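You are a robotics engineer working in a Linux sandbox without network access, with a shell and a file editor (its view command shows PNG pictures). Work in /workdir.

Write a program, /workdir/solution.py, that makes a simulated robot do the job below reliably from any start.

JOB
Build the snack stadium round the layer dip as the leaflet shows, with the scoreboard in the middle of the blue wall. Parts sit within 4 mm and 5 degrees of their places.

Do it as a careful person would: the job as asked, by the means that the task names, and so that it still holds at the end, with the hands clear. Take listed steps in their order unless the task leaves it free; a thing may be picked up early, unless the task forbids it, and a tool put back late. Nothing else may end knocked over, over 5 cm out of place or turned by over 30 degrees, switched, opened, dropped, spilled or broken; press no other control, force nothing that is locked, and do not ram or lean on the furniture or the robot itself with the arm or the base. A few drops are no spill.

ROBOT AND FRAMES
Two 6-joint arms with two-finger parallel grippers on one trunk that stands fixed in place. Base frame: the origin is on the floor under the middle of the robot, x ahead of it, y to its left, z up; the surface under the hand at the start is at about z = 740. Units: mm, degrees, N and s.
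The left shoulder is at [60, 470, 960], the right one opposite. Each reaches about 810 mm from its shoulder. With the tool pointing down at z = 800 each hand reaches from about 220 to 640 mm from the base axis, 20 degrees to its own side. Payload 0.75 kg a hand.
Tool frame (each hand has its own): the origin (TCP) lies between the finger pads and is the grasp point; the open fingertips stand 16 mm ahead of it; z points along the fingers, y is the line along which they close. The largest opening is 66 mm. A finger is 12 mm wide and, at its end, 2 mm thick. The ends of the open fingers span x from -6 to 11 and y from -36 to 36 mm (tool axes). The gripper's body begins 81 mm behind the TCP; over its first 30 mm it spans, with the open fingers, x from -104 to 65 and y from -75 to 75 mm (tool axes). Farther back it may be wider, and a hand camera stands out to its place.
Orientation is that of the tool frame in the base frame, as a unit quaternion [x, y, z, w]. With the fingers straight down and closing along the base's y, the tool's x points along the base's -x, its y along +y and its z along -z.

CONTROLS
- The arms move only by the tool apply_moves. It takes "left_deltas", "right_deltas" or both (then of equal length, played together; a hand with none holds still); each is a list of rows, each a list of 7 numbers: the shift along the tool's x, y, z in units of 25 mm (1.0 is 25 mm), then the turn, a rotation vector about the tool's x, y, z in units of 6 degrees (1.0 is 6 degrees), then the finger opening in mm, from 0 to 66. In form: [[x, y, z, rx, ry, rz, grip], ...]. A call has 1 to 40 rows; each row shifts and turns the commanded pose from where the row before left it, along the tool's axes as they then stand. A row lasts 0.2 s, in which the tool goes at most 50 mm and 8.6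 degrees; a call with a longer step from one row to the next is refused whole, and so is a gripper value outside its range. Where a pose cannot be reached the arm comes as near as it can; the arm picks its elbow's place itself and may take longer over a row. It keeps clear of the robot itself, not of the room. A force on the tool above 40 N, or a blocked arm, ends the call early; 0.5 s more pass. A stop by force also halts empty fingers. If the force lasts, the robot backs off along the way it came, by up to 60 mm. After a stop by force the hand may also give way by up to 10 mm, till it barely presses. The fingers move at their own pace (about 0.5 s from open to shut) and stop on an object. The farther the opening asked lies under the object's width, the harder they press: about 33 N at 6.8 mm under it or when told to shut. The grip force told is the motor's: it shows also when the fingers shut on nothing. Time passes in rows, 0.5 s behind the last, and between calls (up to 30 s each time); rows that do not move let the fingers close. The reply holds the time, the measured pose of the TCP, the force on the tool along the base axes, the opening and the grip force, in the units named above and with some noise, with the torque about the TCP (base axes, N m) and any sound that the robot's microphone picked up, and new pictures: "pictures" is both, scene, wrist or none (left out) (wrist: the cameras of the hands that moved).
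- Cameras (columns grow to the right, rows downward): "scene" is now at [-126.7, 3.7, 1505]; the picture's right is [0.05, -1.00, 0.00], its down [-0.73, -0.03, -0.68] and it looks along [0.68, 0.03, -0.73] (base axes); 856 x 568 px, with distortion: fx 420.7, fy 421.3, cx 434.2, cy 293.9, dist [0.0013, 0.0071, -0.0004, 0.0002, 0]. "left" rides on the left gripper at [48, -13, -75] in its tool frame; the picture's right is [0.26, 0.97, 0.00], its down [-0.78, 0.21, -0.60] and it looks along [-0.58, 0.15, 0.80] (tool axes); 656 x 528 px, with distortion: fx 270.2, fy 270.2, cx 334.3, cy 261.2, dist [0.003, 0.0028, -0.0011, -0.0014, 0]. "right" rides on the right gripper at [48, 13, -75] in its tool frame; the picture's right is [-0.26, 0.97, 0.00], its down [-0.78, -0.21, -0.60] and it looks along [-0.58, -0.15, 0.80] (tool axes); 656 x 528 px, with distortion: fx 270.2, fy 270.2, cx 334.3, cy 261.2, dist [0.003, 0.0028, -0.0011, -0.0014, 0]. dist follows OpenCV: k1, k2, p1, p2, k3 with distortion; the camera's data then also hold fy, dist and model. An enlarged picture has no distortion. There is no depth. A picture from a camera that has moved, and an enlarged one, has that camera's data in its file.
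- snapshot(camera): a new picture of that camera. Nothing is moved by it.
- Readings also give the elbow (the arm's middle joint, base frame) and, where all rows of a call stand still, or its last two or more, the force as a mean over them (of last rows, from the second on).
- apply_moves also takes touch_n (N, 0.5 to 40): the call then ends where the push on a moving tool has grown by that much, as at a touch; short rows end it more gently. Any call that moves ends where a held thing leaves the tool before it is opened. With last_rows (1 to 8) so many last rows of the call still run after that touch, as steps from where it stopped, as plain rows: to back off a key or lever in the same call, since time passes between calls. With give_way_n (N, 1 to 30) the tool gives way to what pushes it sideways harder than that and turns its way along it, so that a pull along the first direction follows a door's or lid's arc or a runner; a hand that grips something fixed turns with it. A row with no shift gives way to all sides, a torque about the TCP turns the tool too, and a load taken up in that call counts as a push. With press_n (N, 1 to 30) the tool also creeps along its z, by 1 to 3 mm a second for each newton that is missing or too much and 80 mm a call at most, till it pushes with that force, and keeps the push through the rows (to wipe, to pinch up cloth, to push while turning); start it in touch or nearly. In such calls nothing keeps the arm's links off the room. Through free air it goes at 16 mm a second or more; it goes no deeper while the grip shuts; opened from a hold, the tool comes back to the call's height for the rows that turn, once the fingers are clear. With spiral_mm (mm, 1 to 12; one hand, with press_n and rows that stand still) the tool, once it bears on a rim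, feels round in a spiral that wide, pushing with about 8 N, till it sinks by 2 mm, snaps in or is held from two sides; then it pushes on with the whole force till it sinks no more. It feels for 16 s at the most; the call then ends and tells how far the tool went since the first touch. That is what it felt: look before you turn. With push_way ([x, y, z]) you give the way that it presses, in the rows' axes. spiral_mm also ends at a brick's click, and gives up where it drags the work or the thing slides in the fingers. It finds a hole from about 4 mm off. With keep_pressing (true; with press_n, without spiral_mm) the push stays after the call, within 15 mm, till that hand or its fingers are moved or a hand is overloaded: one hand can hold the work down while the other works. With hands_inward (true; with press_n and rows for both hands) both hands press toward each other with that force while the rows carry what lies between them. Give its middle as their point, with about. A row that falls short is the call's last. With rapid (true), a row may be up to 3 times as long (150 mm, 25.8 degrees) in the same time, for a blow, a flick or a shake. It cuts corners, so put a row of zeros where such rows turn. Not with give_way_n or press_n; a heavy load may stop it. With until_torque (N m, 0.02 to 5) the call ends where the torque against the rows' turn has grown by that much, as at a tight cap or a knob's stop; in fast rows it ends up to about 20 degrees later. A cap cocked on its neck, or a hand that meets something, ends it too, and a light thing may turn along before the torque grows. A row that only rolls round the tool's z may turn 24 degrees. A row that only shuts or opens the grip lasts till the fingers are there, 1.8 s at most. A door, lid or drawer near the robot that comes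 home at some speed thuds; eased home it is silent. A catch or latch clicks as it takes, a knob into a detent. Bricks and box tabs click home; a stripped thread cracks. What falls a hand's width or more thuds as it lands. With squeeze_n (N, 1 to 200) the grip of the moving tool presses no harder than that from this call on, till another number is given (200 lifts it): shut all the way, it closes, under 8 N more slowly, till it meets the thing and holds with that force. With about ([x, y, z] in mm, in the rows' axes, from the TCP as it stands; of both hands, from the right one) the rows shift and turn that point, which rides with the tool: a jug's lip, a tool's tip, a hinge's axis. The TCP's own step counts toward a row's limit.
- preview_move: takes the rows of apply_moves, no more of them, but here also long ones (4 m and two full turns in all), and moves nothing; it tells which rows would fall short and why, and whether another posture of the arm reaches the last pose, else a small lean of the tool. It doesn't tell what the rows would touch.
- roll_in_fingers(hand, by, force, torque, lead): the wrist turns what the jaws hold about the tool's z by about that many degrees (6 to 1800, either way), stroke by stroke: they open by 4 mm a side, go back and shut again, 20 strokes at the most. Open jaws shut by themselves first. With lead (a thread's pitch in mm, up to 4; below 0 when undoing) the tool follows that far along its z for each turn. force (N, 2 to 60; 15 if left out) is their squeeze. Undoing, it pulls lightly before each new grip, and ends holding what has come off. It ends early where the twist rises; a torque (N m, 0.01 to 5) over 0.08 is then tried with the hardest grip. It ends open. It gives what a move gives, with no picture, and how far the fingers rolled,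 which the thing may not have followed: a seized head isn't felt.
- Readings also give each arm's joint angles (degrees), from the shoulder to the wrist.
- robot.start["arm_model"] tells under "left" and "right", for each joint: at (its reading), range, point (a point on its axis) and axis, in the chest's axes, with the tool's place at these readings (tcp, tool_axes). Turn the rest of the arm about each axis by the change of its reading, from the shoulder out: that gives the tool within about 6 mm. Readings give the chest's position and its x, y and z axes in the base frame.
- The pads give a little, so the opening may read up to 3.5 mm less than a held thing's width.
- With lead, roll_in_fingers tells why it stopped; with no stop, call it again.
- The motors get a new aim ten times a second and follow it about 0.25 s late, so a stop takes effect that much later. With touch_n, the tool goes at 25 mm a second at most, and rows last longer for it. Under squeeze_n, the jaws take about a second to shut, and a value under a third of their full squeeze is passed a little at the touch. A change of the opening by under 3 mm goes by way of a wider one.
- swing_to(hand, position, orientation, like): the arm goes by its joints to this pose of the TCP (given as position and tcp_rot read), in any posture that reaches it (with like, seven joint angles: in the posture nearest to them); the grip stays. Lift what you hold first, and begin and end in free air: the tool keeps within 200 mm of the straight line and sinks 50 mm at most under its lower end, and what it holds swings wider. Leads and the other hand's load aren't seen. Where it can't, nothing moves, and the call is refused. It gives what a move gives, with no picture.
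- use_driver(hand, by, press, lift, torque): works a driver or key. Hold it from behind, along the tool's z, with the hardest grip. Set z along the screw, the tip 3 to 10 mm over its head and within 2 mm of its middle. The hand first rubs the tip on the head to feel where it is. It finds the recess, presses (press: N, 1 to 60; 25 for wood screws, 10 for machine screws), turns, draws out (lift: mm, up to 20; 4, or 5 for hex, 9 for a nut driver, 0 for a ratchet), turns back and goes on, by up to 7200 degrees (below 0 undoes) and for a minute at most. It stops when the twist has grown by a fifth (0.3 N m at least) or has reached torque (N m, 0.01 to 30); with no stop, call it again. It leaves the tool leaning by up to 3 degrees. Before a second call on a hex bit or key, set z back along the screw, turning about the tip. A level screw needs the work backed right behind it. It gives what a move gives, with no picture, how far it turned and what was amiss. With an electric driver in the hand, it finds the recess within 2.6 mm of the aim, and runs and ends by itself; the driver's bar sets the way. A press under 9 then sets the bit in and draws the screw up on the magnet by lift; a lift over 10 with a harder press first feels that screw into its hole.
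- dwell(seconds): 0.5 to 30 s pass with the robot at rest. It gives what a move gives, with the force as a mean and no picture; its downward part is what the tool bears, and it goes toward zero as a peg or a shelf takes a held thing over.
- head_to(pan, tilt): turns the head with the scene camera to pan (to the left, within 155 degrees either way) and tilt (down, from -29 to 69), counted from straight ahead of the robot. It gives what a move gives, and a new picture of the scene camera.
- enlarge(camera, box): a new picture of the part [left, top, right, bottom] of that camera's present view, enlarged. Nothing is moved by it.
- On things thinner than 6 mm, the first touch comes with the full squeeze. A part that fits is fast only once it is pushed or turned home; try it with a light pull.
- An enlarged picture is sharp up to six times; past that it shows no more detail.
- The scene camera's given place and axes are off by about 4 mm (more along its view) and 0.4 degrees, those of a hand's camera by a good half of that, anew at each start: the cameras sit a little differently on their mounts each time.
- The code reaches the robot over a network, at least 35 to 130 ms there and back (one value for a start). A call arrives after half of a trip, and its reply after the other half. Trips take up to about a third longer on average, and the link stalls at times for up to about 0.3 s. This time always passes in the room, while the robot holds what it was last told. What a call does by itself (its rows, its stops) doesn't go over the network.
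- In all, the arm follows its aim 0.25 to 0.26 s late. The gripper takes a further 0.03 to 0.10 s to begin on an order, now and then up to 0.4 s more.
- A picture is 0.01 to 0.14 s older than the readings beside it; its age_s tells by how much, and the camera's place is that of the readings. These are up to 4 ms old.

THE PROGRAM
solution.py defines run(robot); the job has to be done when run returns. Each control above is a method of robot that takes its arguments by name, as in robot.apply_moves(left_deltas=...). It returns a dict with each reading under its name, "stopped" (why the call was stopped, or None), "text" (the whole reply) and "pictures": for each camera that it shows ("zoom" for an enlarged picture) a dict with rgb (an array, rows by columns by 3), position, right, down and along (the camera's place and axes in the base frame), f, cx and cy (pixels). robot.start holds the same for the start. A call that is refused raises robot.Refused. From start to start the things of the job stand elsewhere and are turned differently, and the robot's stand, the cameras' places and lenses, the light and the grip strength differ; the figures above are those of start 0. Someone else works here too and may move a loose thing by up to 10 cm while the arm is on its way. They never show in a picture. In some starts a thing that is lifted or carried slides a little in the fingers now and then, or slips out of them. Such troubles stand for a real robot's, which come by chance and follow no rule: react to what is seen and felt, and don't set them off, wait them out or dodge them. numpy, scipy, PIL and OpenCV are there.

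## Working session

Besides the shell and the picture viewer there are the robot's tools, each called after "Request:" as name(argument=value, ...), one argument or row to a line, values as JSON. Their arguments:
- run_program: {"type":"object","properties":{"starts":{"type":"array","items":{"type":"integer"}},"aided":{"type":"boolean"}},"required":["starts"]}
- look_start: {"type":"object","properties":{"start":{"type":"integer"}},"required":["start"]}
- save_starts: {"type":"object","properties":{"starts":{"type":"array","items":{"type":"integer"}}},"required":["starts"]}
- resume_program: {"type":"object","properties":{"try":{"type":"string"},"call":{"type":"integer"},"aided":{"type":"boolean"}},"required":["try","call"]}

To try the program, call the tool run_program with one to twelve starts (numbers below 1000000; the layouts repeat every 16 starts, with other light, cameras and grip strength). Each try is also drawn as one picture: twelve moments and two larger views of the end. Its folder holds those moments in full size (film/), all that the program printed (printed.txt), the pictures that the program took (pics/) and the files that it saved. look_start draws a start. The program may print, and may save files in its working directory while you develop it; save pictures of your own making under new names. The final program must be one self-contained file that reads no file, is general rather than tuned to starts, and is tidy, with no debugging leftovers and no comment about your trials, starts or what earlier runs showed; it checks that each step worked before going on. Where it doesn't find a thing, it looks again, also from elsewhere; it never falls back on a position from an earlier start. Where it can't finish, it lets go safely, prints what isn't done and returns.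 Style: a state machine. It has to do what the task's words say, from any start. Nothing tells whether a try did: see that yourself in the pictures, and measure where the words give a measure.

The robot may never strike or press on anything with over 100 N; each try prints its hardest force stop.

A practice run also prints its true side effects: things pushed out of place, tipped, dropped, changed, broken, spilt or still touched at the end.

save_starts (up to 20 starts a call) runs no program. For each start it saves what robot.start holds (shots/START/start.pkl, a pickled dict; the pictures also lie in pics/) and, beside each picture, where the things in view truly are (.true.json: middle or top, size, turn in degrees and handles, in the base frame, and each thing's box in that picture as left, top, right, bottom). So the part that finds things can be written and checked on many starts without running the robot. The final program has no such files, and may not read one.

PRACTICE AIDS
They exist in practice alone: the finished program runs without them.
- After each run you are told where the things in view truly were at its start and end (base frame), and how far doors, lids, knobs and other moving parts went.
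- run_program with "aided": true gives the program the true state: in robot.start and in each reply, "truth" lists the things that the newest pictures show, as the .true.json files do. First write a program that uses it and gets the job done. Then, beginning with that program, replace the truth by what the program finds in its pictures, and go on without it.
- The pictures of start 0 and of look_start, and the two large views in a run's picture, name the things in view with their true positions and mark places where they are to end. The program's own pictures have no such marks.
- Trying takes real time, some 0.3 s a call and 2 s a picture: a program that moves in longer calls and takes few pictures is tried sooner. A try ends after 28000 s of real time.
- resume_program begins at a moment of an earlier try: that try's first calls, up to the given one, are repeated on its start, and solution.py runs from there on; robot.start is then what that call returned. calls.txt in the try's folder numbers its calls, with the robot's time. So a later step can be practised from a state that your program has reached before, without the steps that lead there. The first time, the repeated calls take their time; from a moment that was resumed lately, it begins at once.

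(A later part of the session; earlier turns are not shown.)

View /workdir/v/a.jpg

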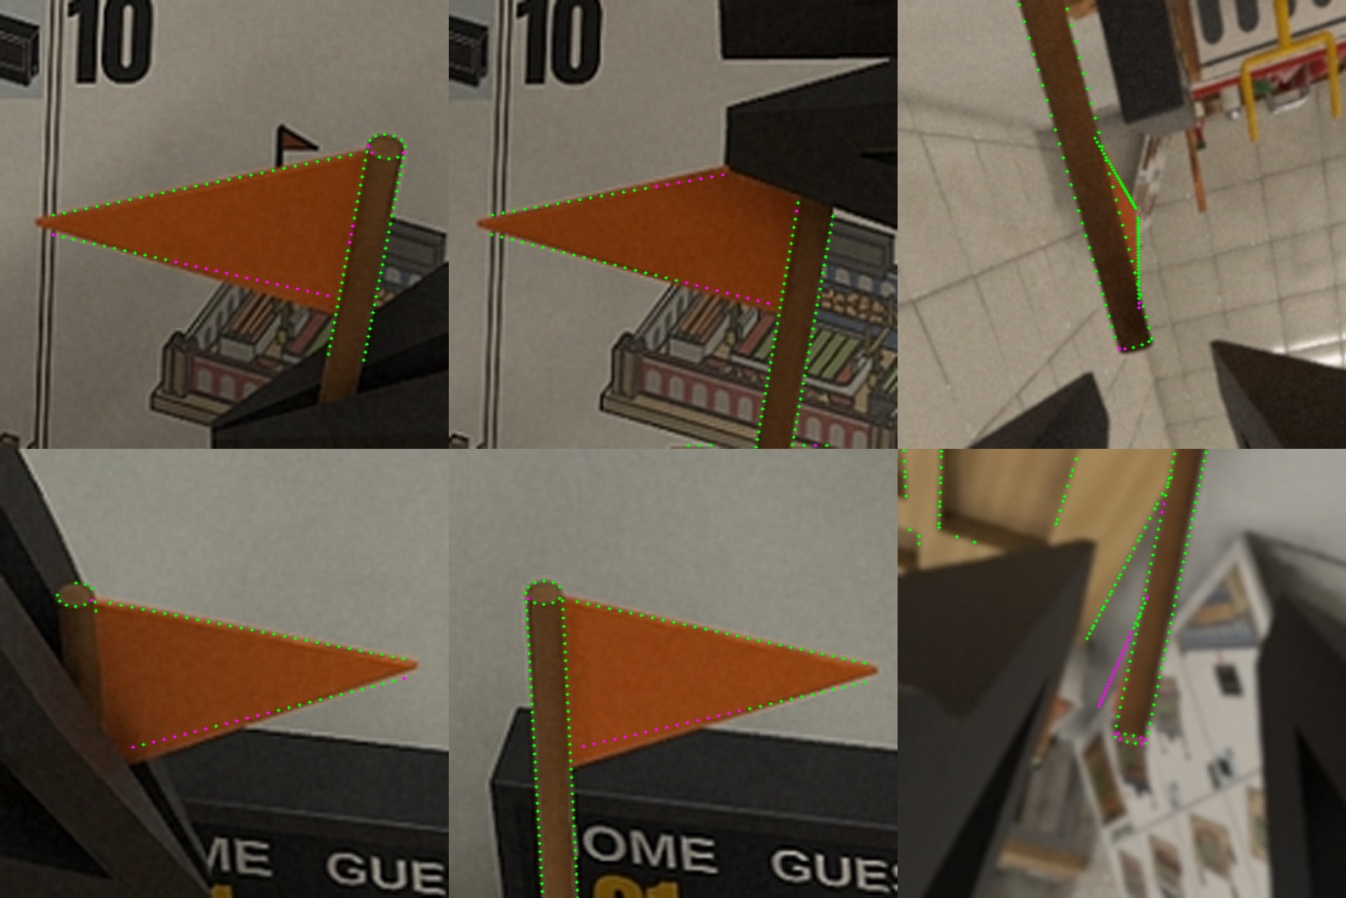

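```bash
cd /workdir; wc -l src/*.py; cat src/p8*.py
```

```text
    96 src/p0_geometry.py
   119 src/p1_shapes.py
   132 src/p2_parts.py
   297 src/p3_vision.py
    92 src/p3b_search.py
    98 src/p4_kinematics.py
    82 src/p4b_gripper.py
   270 src/p5_arm.py
   169 src/p5b_kit.py
   337 src/p6_world.py
   103 src/p7_motion.py
   172 src/p7b_planner.py
   211 src/p7c_foreman.py
    39 src/p7d_aiming.py
   472 src/p8_builder.py
  2689 total
# ---------------------------------------------------------------------------
# The state machine
# ---------------------------------------------------------------------------

BASE_DOUBT = spread((1.5, 1.5, 0), (0, 0, 0.4))
SEATED_DOUBT = spread((0.8, 0.8, 0.3), (0.4, 0.4, 2))
LEFT_DOUBT = spread((1.2, 1.2, 2), (1.5, 1.5, 2))
HOVER = 7.0
DIPS = (6.0, 9.0)
MOST_LAG = 6.0
MOST_SHAKES = 18
SEARCH_OFFSETS = 1.2 * np.array([(0, 0), (0, 0), (0, 0), (1, 0), (-1, 0), (0, 1), (0, -1), (0, 0),
                                 (1, 1), (-1, -1), (1, -1), (-1, 1)])
MOST_SETBACKS = 8

# Views of the base for calibrating an arm: heading, tilt, distance and the aim's offset to the arm's side.
CALIBRATION_VIEWS = [(0, 0, 200, 120), (-60, 15, 190, 90), (60, 20, 190, 90), (0, 35, 220, 0), (-115, -10, 170, 120), (90, 0, 170, 140)]


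class State(Enum):
    SURVEY = auto()
    CALIBRATE = auto()
    CHOOSE = auto()
    APPROACH = auto()
    GRASP = auto()
    DRAG = auto()
    LIFT = auto()
    ROUTE = auto()
    MEET = auto()
    TAKE_OVER = auto()
    CARRY = auto()
    ALIGN = auto()
    PECK = auto()
    PUSH = auto()
    BACK_OFF = auto()
    RELEASE = auto()
    SET_DOWN = auto()
    RECOVER = auto()
    SEARCH = auto()
    INSPECT = auto()
    GIVE_UP = auto()
    DONE = auto()


class Builder:
    """Each state is a method of its name that returns the next state."""

    def __init__(self, robot):
        self.robot = robot
        self.world = World(robot)
        self.foreman = Foreman(self.world)
        self.errand = None
        self.setbacks = 0

    def run(self, state=State.SURVEY):
        while state is not State.DONE:
            try:
                state = getattr(self, state.name.lower())()
            except (Setback, self.robot.Refused) as setback:
                print(f"{state.name}: {setback}")
                self.setbacks += 1
                state = State.RECOVER if self.setbacks < MOST_SETBACKS else State.GIVE_UP

    # What the states share

    @property
    def part(self):
        return self.errand.part

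    @property
    def move(self):
        return self.errand.move

    @property
    def arm(self):
        return self.errand.move.arm

    def travel(self, arm, tool):
        arm.assume(arm.errors)
        Pilot(self.world, arm).go(tool)

    def park(self, arm):
        if max(gap_between(arm.world, arm.parked)) > 30:
            self.travel(arm, arm.parked)
        if not arm.synced:
            arm.sync(arm.q)

    def observe(self, arms, doubts, focus):
        """Correct some parts, the first of which must show, from these hands' cameras and the head's."""
        pictures = [self.world.hand_picture(arm) for arm in arms] + [self.world.scene_picture(focus)]
        self.world.confirm(pictures, {**doubts, **{arm: HAND_DOUBT for arm in arms}})
        return pictures[-1]

    def observe_target(self, focus):
        """Look at the part that a hand is about to take, and aim the move at it."""
        part = self.part
        if part.on in self.world.arms:
            picture = self.observe(self.world.arms, {part: part.hold_doubt()}, focus)
        else:
            picture = self.observe([self.arm], {part: STANDING_DOUBT}, focus)
        self.move.place = part.world
        return picture

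    def observe_hold(self):
        self.observe([self.part.on], {self.part: self.part.hold_doubt()}, self.part.corners)

    def observe_seat(self, close=False):
        """Look at the part together with what it goes into; closely, if its foot is small."""
        world, part, seat = self.world, self.part, self.errand.seat
        doubts = {part: part.hold_doubt() if part.on is self.arm else LEFT_DOUBT}
        if seat.depth:
            doubts.update({world.base: BASE_DOUBT, **{host.part: SEATED_DOUBT for host in seat.hosts}})
        pictures = [world.hand_picture(self.arm),
                    world.scene_picture(np.vstack([part.corners, carry(self.goal, part.shape.corners)]))]
        if close and seat.depth and np.abs(part.sole).max() < 20:
            mouth = corners_of(box(20, 20, (seat.rim - 10, seat.rim + 30)))
            pictures.append(world.close_up(pictures[0], carry(self.goal, mouth)))
        world.confirm(pictures, {**doubts, self.arm: HAND_DOUBT})

    @property
    def goal(self):
        return self.errand.seat.goal(self.world.base) @ self.errand.turn

    @property
    def aim(self):
        """The goal, moved a little to each side in turn when the part keeps missing its socket."""
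        return self.goal @ upright(*np.multiply(SEARCH_OFFSETS[self.errand.misses], self.errand.seat.play))

    @property
    def aiming(self):
        return Aiming(self.part, self.errand.seat, self.aim)

    @property
    def heights(self):
        """How high the corners of the part's foot are over their places."""
        return carry(inverse(self.goal) @ self.part.world, self.part.sole)[:, 2]

    def tool_at(self, height):
        return shifted(self.aim, Z * height) @ inverse(self.part.place)

    def let_go(self, move):
        """Stop pressing, open the fingers and back out."""
        arm = move.arm
        arm.load = 0.0
        arm.relax()
        arm.set_grip(move.opening)
        near, far = (shifted(arm.world, move.way * distance) for distance in WAY_OUT[-2:])
        arm.line(arm.eased(near, 10), arm.eased(far, 30))

    # Getting ready

    def survey(self):
        world = self.world
        for arm in world.arms:
            arm.sync(arm.angles_for(arm.parked))
        world.aim_head()
        finder = Finder(world.panorama())
        world.find_base(finder)
        if world.base.place is None:
            raise Setback("the base is not to be seen")
        world.level_head(finder.picture)
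        world.find_lost(finder)
        return State.CALIBRATE

    def calibrate(self):
        world, base = self.world, self.world.base
        for arm in world.arms:
            bearing = np.arctan2(*(carry(base.world, -60 * arm.side * X) - arm.linkage.shoulder)[1::-1]) / DEG
            views = []
            for heading, tilt, distance, offset in CALIBRATION_VIEWS:
                turn = tool_turn(bearing + heading * arm.side, tilt)
                place = carry(base.world, (-offset * arm.side, -20, BASE_TOP)) - turn @ unit(Z - 0.2 * X) * distance
                place[2] = max(place[2], world.headroom + 20)
                self.travel(arm, arm.eased(pose(place, turn)))
                views += world.locate_camera(arm)
            if len(views) < 4:
                raise Setback(f"the {arm.hand} camera does not show the base well")
            arm.calibrate(views)
            self.park(arm)
        return State.CHOOSE

    def choose(self):
        seat = next((seat for seat in self.world.seats if seat.part is None), None)
        if seat is None:
            return State.INSPECT
        self.errand = self.foreman.next_errand(seat)
        if self.errand is None:
            raise Setback(f"no {seat.kind.name} can be brought to its place")
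        return State.APPROACH

    # Taking a part

    def approach(self):
        """Bring the open hand to where it sees the part, and check that nothing has been moved."""
        world, arm, part, planned = self.world, self.arm, self.part, self.move.place
        if part.on not in world.arms:
            self.park(world.other(arm))
        hover = self.move.backed(WAY_OUT[-1])
        self.travel(arm, arm.eased(shifted(hover, Z * max(0.0, TABLE + 115 - hover[2, 3]))))
        arm.set_grip(self.move.opening)
        if part.on in world.arms:
            self.observe_target(part.corners)
            return State.GRASP
        picture = self.observe_target(carry(pose(self.move.tool[:3, 3]), corners_of(box(90, 130, (-30, 30)))))
        near = [other for other in world.known if other is not part and other.kind.loose and other.on is None]
        for other in world.recheck(picture, near):
            raise Setback(f"the {other.name} has been moved")
        if max(gap_between(planned, part.world)) > 10:
            return State.CHOOSE
        return State.GRASP

    def grasp(self):
        world, arm, part, move = self.world, self.arm, self.part, self.move
        distances = np.arange(15.0, WAY_OUT[-1] + 1, 5)
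        clear = Solids(solids_of([part])).gap(finger_boxes(0), move.backed(distances[:, None])) > 4
        distance = distances[np.argmax(clear) if clear.any() else -1]
        arm.line(*(arm.eased(move.backed(step), 30) for step in (max(distance, WAY_OUT[-2]), distance)))
        self.observe_target(part.corners)
        things = Solids(world.things() + world.other(arm).solids())
        if things.gap(hand_boxes(move.opening, arm.side), move.backed(WAY_OUT[:, None])).min() < -0.5:
            raise Setback(f"there is no room to grasp the {part.name}")
        arm.settle(arm.eased(move.backed(distance), 30), 1.5, 2)
        arm.line(move.tool, speed=0.15)
        arm.settle(move.tool, 1.5, 2)
        if gap_between(arm.world, move.tool)[0] > 4:
            raise Setback(f"the fingers do not get round the {part.name}")
        arm.set_grip(0.0)
        square = move.grasp.squared or move.grasp
        if not square.width - 6 < arm.width < move.grasp.width + 4:
            raise Setback(f"the fingers have not closed on the {part.name}")
        self.errand.held = square if arm.width < square.width + 1 else move.grasp
        if self.errand.end is not None:
            return State.DRAG
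        return State.TAKE_OVER if part.on in world.arms else State.LIFT

    def drag(self):
        world, arm, part, end = self.world, self.arm, self.part, self.errand.end
        riders = world.riders(part)
        for rider in riders:
            rider.move_to(part)
        part.shifts += 1
        arm.line(end @ inverse(part.world) @ arm.world, speed=0.1, learn=False)
        part.place = end
        for rider in riders:
            rider.move_to(None)
        self.let_go(self.move)
        self.foreman.reserved = []
        self.park(arm)
        picture = world.scene_picture(np.vstack([other.corners for other in (part, *riders)]))
        world.confirm([picture], {part: spread((4, 4, 0), (0, 0, 2))})
        world.recheck(picture, riders)
        return State.CHOOSE

    def lift(self):
        arm, part = self.arm, self.part
        held = self.errand.held
        part.take(arm, held, inverse(arm.world) @ part.world if held is self.move.grasp else inverse(held.tool))
        arm.load = part.kind.mass
        arm.line(arm.eased(shifted(arm.world, Z * part.rise), 10), speed=0.15)
        self.observe_hold()
        return State.ROUTE

    def route(self):
        """Decide, from how the part now sits in the hand, whether to put it down or to pass it on."""
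        world, errand, part = self.world, self.errand, self.part
        arm = part.on
        grasps = [part.grasp]
        if max(gap_between(part.grasp.tool, inverse(part.place))) > 4:
            grasps.insert(0, replace(part.grasp, tool=inverse(part.place)))
        move, planner = Move(), errand.planner
        for passes, held in itertools.product(range(max(errand.passes, 0), errand.passes + 1 if part.kind.pinches else 3), grasps):
            if planner and not move.arm:
                move = planner.onward(arm, held, planner.rate_puts(arm, [held])[0], passes)
        for held in grasps:
            if not move.arm and not part.kind.foot:
                move, errand.planner = self.foreman.spare_move(part, arm, held), None
                errand.seat = move.arm and Seat("spare place", part.kind, inverse(world.base.world) @ move.place, 0, (0, 0))
        if not move.arm:
            raise Setback(f"there is no way on for the {part.name}")
        errand.move = move
        if move.arm is not arm:
            errand.passes -= 1
            return State.MEET
        errand.turn = inverse(errand.seat.goal(world.base)) @ move.place
        return State.CARRY

    def meet(self):
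        self.park(self.arm)
        self.travel(self.part.on, self.move.place @ inverse(self.part.place))
        self.observe_hold()
        self.move.place = self.part.world
        return State.APPROACH

    def take_over(self):
        arm, part, giver = self.arm, self.part, self.part.on
        opening = min(part.grasp.width + 2 * PLAYS[0], WIDEST)
        part.take(arm, self.errand.held, inverse(arm.world) @ part.world)
        self.let_go(Move(arm=giver, opening=opening, way=-giver.world[:3, 2]))
        arm.load = part.kind.mass
        self.park(giver)
        self.observe_hold()
        return State.ROUTE

    # Seating a part

    def carry(self):
        arm, part, height = self.arm, self.part, self.errand.seat.depth + LIFT
        self.park(self.world.other(arm))
        hold = part.place
        self.travel(arm, Pilot(self.world, arm).climb(self.tool_at(height))[-1])
        self.observe_seat()
        if max(gap_between(inverse(hold), inverse(part.place))) > 4:
            return State.ROUTE
        Pilot(self.world, arm).sink(self.tool_at(height))
        self.observe_seat(close=True)
        return State.ALIGN if self.errand.seat.depth else State.SET_DOWN

    def align(self):
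        """Hover just over the socket, till a look shows the part lined up with it."""
        for _ in range(3):
            self.hover()
            self.observe_seat(close=True)
            if self.aiming.miss < 0.8:
                return State.PECK
        self.hover()
        return State.PECK

    def hover(self):
        arm, seat = self.arm, self.errand.seat
        for count in range(MOST_SHAKES):
            aiming, low = self.aiming, self.heights.min()
            if aiming.far and count % 6 < 2:
                over = arm.nodded(arm.reach(self.tool_at(seat.rim)), self.goal[:3, 3], seat.funnel + HOVER)
                arm.swing([over], 0.1)
            elif abs(low - seat.depth - HOVER - 1) > 4.5:
                arm.nod(self.goal[:3, 3], seat.depth + HOVER - low)
            elif aiming.miss > 0.55 + 0.025 * count:
                arm.shake(aiming.correction())
            else:
                return

    def peck(self):
        """Dip the foot into the socket, and see whether it has gone in or stands on the rim."""
        arm, rim = self.arm, self.errand.seat.rim
        for dip in DIPS:
            arm.nod(self.goal[:3, 3], rim - dip - self.heights.max(), learn=False)
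            lag = self.heights.max() - rim + dip
            self.observe_seat(close=True)
            if self.heights.max() < rim - 2:
                return State.PUSH
            if lag > 3.5:
                break
        return State.BACK_OFF

    def push(self):
        arm, rim = self.arm, self.errand.seat.rim
        for beyond in (2, 6):
            height = self.heights.mean()
            for height in np.linspace(height, -beyond, int(height / 16) + 2)[1:]:
                arm.line(self.tool_at(height), speed=0.15, learn=False)
                if self.heights.mean() > height + MOST_LAG:
                    break
            self.observe_seat(close=True)
            if self.heights.max() < min(rim - 6, 8):
                return State.RELEASE
        return State.BACK_OFF

    def back_off(self):
        arm, errand = self.arm, self.errand
        if self.heights.min() < errand.seat.rim - 8:
            arm.line(shifted(arm.world, Z * (errand.seat.rim - self.heights.min())), speed=0.15, learn=False)
        arm.nod(self.goal[:3, 3], errand.seat.depth + HOVER - self.heights.min())
        errand.misses = (errand.misses + 1) % len(SEARCH_OFFSETS)
        if not errand.misses:
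            raise Setback(f"the {self.part.name} does not go into its place")
        self.observe_seat(close=True)
        return State.ALIGN

    def release(self):
        world, part, seat = self.world, self.part, self.errand.seat
        part.on, part.place = world.base, inverse(world.base.world) @ self.goal
        part.rise = seat.depth + LIFT
        self.let_go(self.move)
        self.observe_seat()
        if not world.sits(part, seat):
            raise Setback(f"the {part.name} does not sit in its place")
        seat.part, self.setbacks = part, 0
        print(f"{seat.name}: placed")
        return State.CHOOSE

    def set_down(self):
        """Stand the part on a spare place of the table."""
        arm, part = self.arm, self.part
        arm.settle(self.tool_at(LIFT / 2), 1.5, 1)
        for beyond in (2, 5):
            if self.heights.min() > 0.7:
                arm.line(self.tool_at(-beyond), speed=0.1, learn=False)
        part.on, part.place = None, upright(*part.world[:2, 3], TABLE, yaw_of(part.world))
        part.shifts += 1
        part.rise = FREE_RISE
        self.let_go(self.move)
        self.observe([arm], {part: STANDING_DOUBT}, part.corners)
        return State.CHOOSE

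    # When things go wrong, and at the end

    def recover(self):
        """Find out what the hands hold, and get the empty ones clear."""
        world, errand = self.world, self.errand
        if errand is None:
            return State.SEARCH if world.base.place is not None else State.SURVEY
        part, move = errand.part, errand.move
        part.failed.append((move.arm, move.grasp))
        if part.on in world.arms and not self.still_held():
            part.on.load = 0.0
            part.on = part.place = None
        for arm in sorted(world.arms, key=lambda arm: arm is part.on):
            if arm is part.on:
                arm.line(*Pilot(world, arm).climb(arm.world), speed=0.2)
                if not arm.synced:
                    arm.sync(arm.q)
                return State.ROUTE
            if max(gap_between(arm.world, arm.parked)) > 30:
                self.let_go(move if arm is move.arm else Move(arm=arm, way=-arm.world[:3, 2]))
                self.park(arm)
        self.errand = None
        return State.SEARCH

    def still_held(self):
        arm = self.part.on
        if "left the tool" in (arm.reply["stopped"] or "") or arm.width < self.part.grasp.width - 7:
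            return False
        try:
            self.observe_hold()
        except Setback:
            return False
        return True

    def search(self):
        """Check where everything is, and look for what is lost."""
        world = self.world
        for arm in world.arms:
            self.park(arm)
        picture = world.panorama()
        world.confirm([picture], {world.base: BASE_DOUBT})
        for part in world.recheck(picture, [part for part in world.known if part.kind.loose]):
            world.forget(part)
        if world.lost:
            world.find_lost(Finder(picture))
        return State.CHOOSE

    def inspect(self):
        world = self.world
        for arm in world.arms:
            self.park(arm)
        seated = [seat.part for seat in world.seats]
        picture = world.scene_picture(np.vstack([part.corners for part in (world.base, *seated)]))
        world.confirm([picture], {world.base: BASE_DOUBT})
        gone = world.recheck(picture, seated)
        for seat in world.seats:
            if seat.part in gone or not world.sits(seat.part, seat):
                print(f"{seat.name}: seems to be out of place")
        print("The stadium is built.")
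        return State.DONE

    def give_up(self):
        print("Not done:", ", ".join(seat.name for seat in self.world.seats if seat.part is None))
        return State.DONE


def run(robot):
    Builder(robot).run()
```

```bash
cd /workdir; cat src/p5_*.py src/p5b*.py
```

```text
# ---------------------------------------------------------------------------
# An arm: its calibration, its friction and its moves
# ---------------------------------------------------------------------------

# Expected sizes of the joints' offsets, their sag for each N m, the camera's slip on its mount,
# the shift and tilt of the arm's stand, and the errors in the two long links.
ERROR_SIZES = np.r_[np.array([1, 1, 1.5, 2, 2, 3]) * DEG, np.array([0, 0.1, 0.2, 0.4, 0.4, 0]) * DEG,
                    np.full(3, 1.5), np.full(3, 0.25 * DEG), (7.0, 7.0, 4.0), np.array([0.6, 0.6, 0]) * DEG,
                    np.full(2, 1.5)]
ROW_LIMIT = (49.0, 8.4)
FINEST_STEP = np.array([0.015, 0.015, 0.02, 0.04, 0.04, 0.08]) * DEG

# For each joint: its friction, and its sag for each N m of the arm's own weight and of a load.
FRICTION = np.array([0.15, 0.21, 0.33, 0.15, 0.15, 0.17]) * DEG
OWN_SAG = np.array([0, 0.155, 0.09, 0.7, 0.8, 0]) * DEG
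LOAD_SAG = np.array([0, 0.4, 0.4, 2.7, 3.0, 0]) * DEG

# A dying oscillation, its size for each joint, and how widely the joint's rest after it scatters.
SHAKE = (-1, -1, 0.7, 0.7, -0.4, 0.2, 0, 0)
SHAKE_SIZE = np.array([0.4, 0, 0.6, 0.9, 0.9, 0.9]) * DEG
SCATTER = np.array([0.10, 0, 0.20, 0.11, 0.11, 0.16]) * DEG
SHOULDER = 1


class Setback(Exception):
    """A step did not work out."""


class Arm:
    def __init__(self, robot, hand):
        self.robot, self.hand = robot, hand
        self.side = 1 if hand == "left" else -1
        self.linkage = Linkage(robot.start, hand)
        first = Picture(robot.start["pictures"][hand])
        self.white = first.white
        self.mount = inverse(self.linkage.home) @ first.told
        self.assume(np.zeros(len(ERROR_SIZES)))
        self.grip = 66.0
        self.load = 0.0
        self.note(robot.start)
        self.aim, self.synced = self.q.copy(), False
        self.parked = pose((330, 640 * self.side, 1100), tool_turn(0))
        self.learned, self.way = np.zeros((2, 6)), np.zeros(6)

    def note(self, reply):
        self.reply = reply
        self.q = self.linkage.read(reply, self.hand)
        self.width = reply[self.hand + "_gripper_width"]

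    def note_camera(self, told):
        """The joints may have crept on since the last reading."""
        self.q = self.linkage.refined(self.q, 0.2 * DEG, told @ inverse(self.mount))

    def torques(self, q, load):
        """The pull of gravity on each joint, in N m."""
        tool, points, axes = self.linkage.links(q)
        masses = ((0.4 * points[1] + 0.6 * points[2], 0.8, 2), (0.5 * (points[2] + points[3]), 0.85, 3),
                  (points[3] + 80 * tool[:3, 2], 0.85, 6), (tool[:3, 3], load, 6))
        result = np.zeros(6)
        for place, mass, count in masses:
            lever = place - points[:count]
            result[:count] += (lever[:, 0] * axes[:count, 1] - lever[:, 1] * axes[:count, 0]) * mass * 9.81e-3
        return result

    def assume(self, errors):
        self.errors = errors
        self.eye = nudged(self.mount, errors[12:18])
        shoulder = pose(self.linkage.shoulder)
        self.stand = nudged(shoulder, errors[18:24]) @ inverse(shoulder)
        self.model = copy.copy(self.linkage)
        self.model.upper += errors[24]
        self.model.fore += errors[25]

    def bend(self, q):
        return self.errors[:6] + self.errors[6:12] * self.torques(q, self.load)

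    def pose_at(self, q):
        """Where the tool truly is when the motors read q."""
        return self.stand @ self.model.forward(q + self.bend(q))

    def angles_for(self, tool):
        q = self.model.solve(inverse(self.stand) @ tool)
        return q - self.bend(q - self.errors[:6])

    def reach(self, tool):
        """The angles for a pose, drawn in a little if it lies just out of reach; NaN if it lies farther out."""
        inward = unit(self.linkage.shoulder - carry(tool, -self.linkage.hand * Z))
        for distance in np.arange(0, 20, 0.5):
            q = self.angles_for(shifted(tool, inward * distance))
            if self.crook(q) > 8:
                return q
        return np.full(6, np.nan)

    def crook(self, q):
        """How far the elbow is from straight, in degrees."""
        return (q[..., 2] + self.linkage.kink) / DEG - 90

    @property
    def world(self):
        return self.pose_at(self.q)

    def link_solids(self, q):
        """The forearm and the upper arm, each as a box and its pose."""
        _, joints, axes = self.model.links(q + self.errors[:6])
        solids = []
        for a, b, half in ((joints[3], joints[2], 34), (joints[2], joints[1], 70)):
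            along = unit(b - a)
            frame = pose(a, np.column_stack([np.cross(axes[1], along), axes[1], along]))
            solids.append((box(half, 45, (-25, np.linalg.norm(b - a) + 30))[None], self.stand @ frame))
        return solids

    def solids(self):
        return [(hand_boxes(self.width, self.side), self.world), *self.link_solids(self.q)]

    def finger_pieces(self):
        return [carry(self.world, piece) for piece in finger_pieces(self.width)]

    def pieces(self):
        """Convex pieces of the fingers, the hand and the two long links, in the world."""
        solids = [(body_boxes(self.side), self.world), *self.link_solids(self.q)]
        return self.finger_pieces() + [carry(place, corners_of(block)) for boxes, place in solids for block in boxes]

    def strain(self, tools):
        """How awkward poses are for the arm: 0 for easy ones, infinite for those it cannot take."""
        q = self.model.solve(inverse(self.stand) @ tools) - self.errors[:6]
        crook, q = self.crook(q), q / DEG
        wrist = tools[..., :2, 3] - self.linkage.hand * tools[..., :2, 2] - self.linkage.shoulder[:2]
        needs = np.array([(45 - crook) / 28, (35 - q[..., 4]) / 23, (q[..., 4] - 108) / 14, (np.abs(q[..., 3]) - 80) / 55,
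                          (np.abs(q[..., 5]) - 145) / 24, (230 - np.linalg.norm(wrist, axis=-1)) / 70,
                          (np.abs(q[..., 1] + 17) - 76) / 10])
        return np.where((needs < 1).all(0), 4 * (np.maximum(needs, 0) ** 3).sum(0), np.inf)

    def eased(self, tool, most=200.0):
        """The pose drawn in, or pushed out, as far as the arm needs."""
        if self.strain(tool) < 2.5:
            return tool
        inward = unit((self.linkage.shoulder - tool[:3, 3]) * (1, 1, 0))
        steps = np.linspace(-most, most, 81)
        options = shifted(tool, np.outer(steps, inward))
        return options[np.argmin(np.clip(self.strain(options), 2.5, 1e3) + np.abs(steps) / 10)]

    def calibrate(self, views):
        """Fit the arm's errors to views: (angles, the camera's pose as seen, its covariance)."""
        slack = np.diag(np.r_[np.full(3, 0.15), np.full(3, 0.04 * DEG)] ** 2)
        weights = [np.linalg.inv(np.linalg.cholesky(0.1 * covariance + slack)) for _, _, covariance in views]

        def misses(values):
            self.assume(values * ERROR_SIZES)
            return np.concatenate([weight @ twist_between(self.pose_at(q) @ self.eye, camera)
                                   for (q, camera, _), weight in zip(views, weights)] + [values])

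        values = least_squares(misses, np.zeros(len(ERROR_SIZES)), max_nfev=8).x
        return np.linalg.norm(misses(values)[:6 * len(views)].reshape(-1, 6), axis=1)

    def band(self, q):
        """How far the aim must lie below and above each joint for it to move."""
        own, pull = self.torques(q, 0), self.torques(q, self.load)
        half = FRICTION + 0.07 * DEG * np.abs(pull) * (np.arange(6) == SHOULDER)
        middle = -own * OWN_SAG - (pull - own) * LOAD_SAG
        return np.array([middle - half, middle + half]) + self.learned

    def sync(self, q):
        """Swing to these angles, which also makes the robot's aim known."""
        tool = self.linkage.forward(q)
        like = np.insert(q * self.linkage.sign / DEG, 2, 0.0)
        self.note(self.robot.swing_to(hand=self.hand, position=tool[:3, 3].tolist(), like=like.tolist(),
                                      orientation=Rotation.from_matrix(tool[:3, :3]).as_quat().tolist()))
        self.aim, self.synced, self.way = q.copy(), True, np.zeros(6)

    def rows(self, aims):
        rows, last = [], self.aim
        for aim in aims:
            count = 1
            while True:
                tools = [self.linkage.forward(q) for q in np.linspace(last, aim, count + 1)]
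                if all((np.array(gap_between(a, b)) < ROW_LIMIT).all() for a, b in zip(tools, tools[1:])):
                    break
                count += 1
            rows += [row_between(a, b, self.grip) for a, b in zip(tools, tools[1:])]
            last = aim
        return rows

    def send(self, aims):
        """Play aims for the joints; after an early stop the robot's aim is only roughly known."""
        rows = self.rows(aims)
        while rows:
            part, rows = rows[:40], rows[40:]
            self.note(self.robot.apply_moves(**{self.hand + "_deltas": part}, pictures="none"))
            if self.reply["stopped"]:
                self.aim, self.synced = self.q.copy(), False
                raise Setback(f"the {self.hand} arm stopped: {self.reply['stopped']}")
        self.aim = aims[-1].copy()

        self.grip = opening
        self.send([self.aim] * 2)

    def relax(self):
        """Stop pressing, without moving."""
        band = self.band(self.q)
        self.send([self.q + np.clip(self.aim - self.q, *(band + band.mean(0)) / 2)])
        self.way = np.zeros(6)

    def follow(self, path, learn=True):
        """Go through joint angles, with the aim leading each joint by its friction."""
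        last, lead, run, aims = self.q, self.aim - self.q, np.zeros(6), []
        for q in path:
            low, high = self.band(q)
            step = (q - last) * (np.abs(q - last) > FINEST_STEP)
            last, run = last + step, np.where(run * step < 0, step, run + step)
            lead = np.where(run > 0, high, np.where(run < 0, low, lead))
            aims.append(last + lead)
        self.send(aims)
        self.way = np.where(run == 0, self.way, np.sign(run))
        if learn:
            short = np.clip(last - self.q, -0.7 * DEG, 0.7 * DEG) * (np.abs(run) > 0.5 * DEG)
            self.learn(np.where([run < 0, run > 0], 0.6, 0.3) * short)

    def learn(self, change):
        self.learned = np.clip(self.learned + change, -1.2 * DEG, 1.2 * DEG)

    def shake(self, change):
        """Turn some joints by less than their friction allows, and leave none on the verge of slipping."""
        moved, target = change != 0, self.q + change
        rest = np.where(moved, target + self.band(target).mean(0), self.aim - 0.7 * FRICTION * self.way)
        self.send([rest + moved * SHAKE_SIZE * swing for swing in SHAKE])
        self.way = np.zeros(6)
        self.learn(0.5 * moved * (target - self.q))

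    def nodded(self, q, point, rise):
        """The angles after the shoulder alone has raised a point in the hand."""
        return q + np.eye(6)[SHOULDER] * rise / self.linkage.jacobian(q, point)[2, SHOULDER]

    def nod(self, point, rise, learn=True):
        self.follow([self.nodded(self.q, point, rise * share) for share in (0.5, 1)], learn)

    def paced(self, corners, speed=1.0):
        """Rows along a line through joint angles that start and end gently."""
        corners = np.array([self.q, *corners])
        if not np.isfinite(corners).all():
            raise Setback(f"the {self.hand} arm cannot reach that far")
        fine = np.concatenate([np.linspace(a, b, 8, endpoint=False) for a, b in zip(corners, corners[1:])]
                              + [corners[-1:]])
        tools = [self.linkage.forward(q) for q in fine]
        steps = [(np.array(gap_between(a, b)) / ROW_LIMIT).max() / 0.85 for a, b in zip(tools, tools[1:])]
        run = np.r_[0, np.cumsum(steps)] + 1e-9 * np.arange(len(fine))
        marks = [run[-1]]
        while marks[-1] > 0:
            marks.append(marks[-1] - min(speed, 0.03 + 1.2 * (run[-1] - marks[-1]), 0.25 + 0.5 * marks[-1]))
        return np.column_stack([np.interp(marks[-2::-1] + marks[:1], run, joint) for joint in fine.T])

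    def swing(self, corners, speed=1.0, learn=True):
        self.follow(self.paced(corners, speed), learn)

    def line(self, *tools, speed=0.3, learn=True):
        """Go through poses in straight lines."""
        path = []
        for start, end in zip((self.world, *tools), tools):
            twist = twist_between(start, end)
            count = int(np.linalg.norm(twist[:3]) / 15) + 1
            path += [self.reach(nudged(start, twist * k / count)) for k in range(1, count + 1)]
        self.swing(path, speed, learn)

    def settle(self, tool, tolerance, tries=3):
        """Correct in free air till the tool is within a tolerance, in mm and degrees."""
        for _ in range(tries):
            if max(gap_between(self.world, tool)) > tolerance:
                self.line(tool, speed=0.2)


# ---------------------------------------------------------------------------
# The kit: kinds of parts, how to hold them, and the seats that the leaflet shows
# ---------------------------------------------------------------------------

@dataclass(eq=False)
class Grasp:
    """The tool's pose on a part, and how poorly it holds the part and guides it into a seat.

    A pinch is a skew grasp that should turn a standing part till it is held by the squared one.
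    A part that is held by a rod may spin about it by some degrees."""
    tool: np.ndarray
    width: float
    holding: float
    guiding: float
    squared: object = None
    spin: float = 0.0

    def allowed(self, place):
        """The nearest pose of the part in the hand that flat pads allow."""
        nominal, (x, _, z) = inverse(self.tool), carry(place, self.tool[:3, 3])
        pitch = np.arctan2(place[0, 2], place[2, 2]) - np.arctan2(nominal[0, 2], nominal[2, 2])
        flat = pose((x, 0, z), rotation(Y * pitch)) @ nominal
        rod = pose(self.tool[:3, 3])
        return flat @ rod @ upright(yaw=yaw_of(inverse(flat) @ place) * bool(self.spin)) @ inverse(rod)


@dataclass(eq=False)
class Kind:
    name: str
    shape: Shape
    period: float
    count: int = 1
    grasps: list = field(default_factory=list)
    pinches: list = field(default_factory=list)
    foot: float = 0.0
    mass: float = 0.03
    level: bool = False
    loose: bool = True
    lying: list = field(default_factory=list)
    beside: list = field(default_factory=list)

    def add_grasps(self, spots, headings, tilts, width, best_tilt=25.0, spin=0.0):
        """Spots are a point, its cost for holding and its cost for guiding."""
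        own = Solids([(self.shape.solid, np.eye(4))])
        for (point, holding, guiding), heading, tilt in itertools.product(spots, headings, tilts):
            tool = pose(point, tool_turn(heading, tilt))
            if own.gap(finger_boxes(width + 3), tool)[0] > 1 and own.gap(body_boxes(), tool)[0] > 5:
                blind = max(0.0, best_tilt - 10 - tilt) / 10
                self.grasps.append(Grasp(tool, width, holding + (tilt / 70) ** 2,
                                         guiding + blind + ((tilt - best_tilt) / 35) ** 2, spin=spin))
        return self

    def add_pinches(self, spots, skews, width):
        """Pinches with the fingertips, for parts that stand too far off to be grasped squarely.

        Spots are a point for the fingertips and the heading of a square grasp."""
        body = np.stack(np.meshgrid(*(np.linspace(low, high, 15) for low, high in self.shape.bounds.T)), -1).reshape(-1, 3)
        between = finger_boxes(0)[:len(FINGER_CUTS) - 1] + [(-2, -99, 0), (2, 99, 2)]
        for (point, heading), skew, tilt, spin in itertools.product(spots, skews, range(15, 70, 10), (0, 180)):
            square, skewed = (pose(point, tool_turn(heading + turn, tilt)) @ upright(z=-14, yaw=spin) for turn in (0, skew))
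            points = carry(inverse(skewed), body)
            across = points[inside(between, points), 1]
            if np.ptp(across) < WIDEST - 14:
                skewed = skewed @ pose(Y * (across.min() + across.max()) / 2)
                self.pinches.append(Grasp(skewed, 4 * np.ceil(np.ptp(across) / 4), 3 + (skew / 20) ** 2, 0, Grasp(square, width, 2, 2)))
        return self


@dataclass(eq=False)
class Seat:
    """A place on the base or on other seats' parts, with the depth of its socket and the play along x and y.

    The top of the socket may be a funnel that is wider than the rest."""
    name: str
    kind: Kind
    place: np.ndarray
    depth: float
    play: tuple
    hosts: tuple = ()
    funnel: float = 0.0
    part: object = None

    @property
    def rim(self):
        return self.depth - self.funnel

    def goal(self, base):
        """Where the part belongs, given how the base and the hosts stand."""
        goal = base.world @ self.place
        if not self.hosts or any(host.part is None for host in self.hosts):
            return goal
        level = self.place[2, 3] + self.rim
        tops = [carry(inverse(goal) @ host.part.world, Z * (level - host.place[2, 3])) for host in self.hosts]
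        x, y, _ = np.mean(tops, 0)
        if len(tops) == 2:
            dx, dy, _ = tops[1] - tops[0]
            return goal @ upright(x, y, 0, np.arctan(dy / dx) / DEG)
        if self.funnel:
            return goal @ upright(x, y)
        return goal @ upright(0, y, 0, wrapped(yaw_of(inverse(goal) @ self.hosts[0].part.world), 180))


def make_kinds():
    flat, tilts, steep = (0, 180), range(-40, 61, 10), range(-60, 81, 10)
    kinds = [Kind("base", base_shape(), 180, loose=False).add_grasps(
        [((x, -125, 31), 0, 0) for x in (-60, 0, 60)], flat, tilts, 34)]
    kinds.append(Kind("leaflet", leaflet_shape(), 360, loose=False))
    kinds.append(Kind("holder", holder_shape(), 180, loose=False).add_grasps(
        [((x, 0, 25), 0, 0) for x in (-125, -50, 32, 90, 125)], flat, tilts, 32))
    kinds.append(Kind("dip dish", dish_shape(), 180, mass=0.3, level=True).add_grasps(
        [((s * 72.5, 0, 57), 0, 0) for s in (-1, 1)], (90, 270), tilts, 5, 10))
    for colour, half, filling in (("red", 95, None), ("blue", 95, None), ("black", 50, "green"), ("white", 50, "orange")):
        spots = [((x, 0, z), (x / 35) ** 2 + cost, 0) for x in np.arange(-60, 61, 15) if abs(x) < half - 18
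                 for z, cost in ((33, 0), (39, 0.7), (43, 2))]
        kinds.append(Kind(colour + " tray", tray_shape(colour, half, filling), 180, mass=half / 800, level=True)
                     .add_grasps(spots, flat, tilts, 46, 10))
    kinds.append(Kind("corner post", post_shape(), 90, 4).add_grasps(
        [((0, 0, 36), 0, 0.3), ((0, 0, 46), 0, 0), ((0, 0, 60), 0.2, 0.8), ((0, 0, 74), 0.4, 2)], range(0, 360, 90), steep, 26)
        .add_pinches([(carry(upright(yaw=turn), (8, 0, 70)), turn) for turn in range(0, 360, 90)], range(-40, 41, 10), 26))
    kinds.append(Kind("goal post", goal_shape(), 180, 2, foot=5)
                 .add_grasps([((0, 0, 72), 0, 0), ((0, 0, 52), 0.8, 0.3)], (90, 270), steep, 8, spin=3)
                 .add_grasps([((0, s * 25, 82), 0.8, 2) for s in (-1, 1)], (90, 270), steep, 6)
                 .add_grasps([((0, s * 28.2, 107), 2, np.inf) for s in (-1, 1)], (90, 270), steep, 6, spin=5))
    kinds.append(Kind("pennant", pennant_shape(), 360, 2, foot=4)
                 .add_grasps([((0, 0, 34), 0.3, 5), ((0, 0, 46), 0, 0.3), ((0, 0, 55), 0, 0)],
                             range(0, 360, 30), range(-40, 91, 10), 5, spin=5)
                 .add_grasps([((0, 0, 86), 0, 2)], flat, steep, 5, spin=3))
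    for colour, half, count in (("white", 112, 2), ("blue", 155, 1), ("red", 155, 1)):
        spots = [((x, 0, z), (x / 75) ** 2 + cost, (x / 45) ** 2) for x in np.arange(-120, 121, 20) if abs(x) < half - 20
                 for z, cost in ((50, 0), (58, 1))]
        kinds.append(Kind(colour + " wall", wall_shape(colour, half), 180, count, foot=6, mass=half / 2000)
                     .add_grasps(spots, flat, tilts, 6, 10))
    kinds.append(Kind("scoreboard", board_shape(), 180).add_grasps(
        [((x, 0, z), (x / 35) ** 2 + cost, (x / 35) ** 2) for x in range(-42, 43, 14) for z, cost in ((36, 0), (47, 0.5))],
        flat, range(-40, 76, 5), 18)
        .add_pinches([((-s * 23, 0, 38), 90 - 90 * s) for s in (-1, 1)], range(-60, 61, 10), 18))
    kinds = {kind.name: kind for kind in kinds}
    for name, sockets in (("goal post", (-98, -2)), ("pennant", (65, 115))):
        kinds[name].beside = [("holder", upright(yaw=turn) @ upright(x, 0, kinds[name].foot, -90))
                              for x in sockets for turn in (0, 180)]
    for colour in ("white", "blue", "red"):
        kinds[colour + " wall"].beside = [("wall", upright(y=y)) for y in (-72, -36, 36, 72)]
    return kinds


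def make_seats(kinds):
    """The seats in the leaflet's order; the base's x points to the right and its y away."""
    def seat(name, kind, x, y, z=FLOOR, yaw=0.0, depth=BASE_TOP - FLOOR, play=(1.3, 1.3), hosts=(), funnel=0.0):
        return Seat(name, kinds[kind], upright(x, y, z, yaw), depth, play, hosts, funnel)

    sides, ends = {-1: "left", 1: "right"}, {1: "far", -1: "near"}
    seats = [seat("dip dish", "dip dish", 0, 0),
             seat("blue tray", "blue tray", 0, SIDE_TRAY_AT), seat("red tray", "red tray", 0, -SIDE_TRAY_AT),
             seat("white tray", "white tray", -END_TRAY_AT, 0, yaw=90),
             seat("black tray", "black tray", END_TRAY_AT, 0, yaw=90)]
    seats += [seat(f"{side} goal post", "goal post", s * GOAL_AT, 0, play=(0.7, 0.7)) for s, side in sides.items()]
    posts = {(s, t): seat(f"{end} {side} corner post", "corner post", s * POST_AT[0], t * POST_AT[1], play=(0.7, 0.7))
             for t, end in ends.items() for s, side in sides.items()}
    slot = dict(z=BASE_TOP, depth=FLOOR + 84 - BASE_TOP, play=(0.9, 1.8), funnel=5.0)
    walls = [seat(f"{colour} wall", f"{colour} wall", 0, t * POST_AT[1], hosts=(posts[-1, t], posts[1, t]), **slot)
             for t, colour in ((1, "blue"), (-1, "red"))]
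    walls += [seat(f"{side} white wall", "white wall", s * POST_AT[0], 0, yaw=90, hosts=(posts[s, -1], posts[s, 1]), **slot)
              for s, side in sides.items()]
    board = seat("scoreboard", "scoreboard", 0, POST_AT[1], BASE_TOP + 64.5 - 14, depth=14, play=(3.0, 1.0), hosts=(walls[0],))
    pennants = [seat(f"{side} pennant", "pennant", s * POST_AT[0], POST_AT[1], FLOOR + 79 - 20, 90 + 90 * s, 25, (0.5, 0.5),
                     (posts[s, 1],), 5.0) for s, side in sides.items()]
    return [*seats, *posts.values(), *walls, board, *pennants]
```

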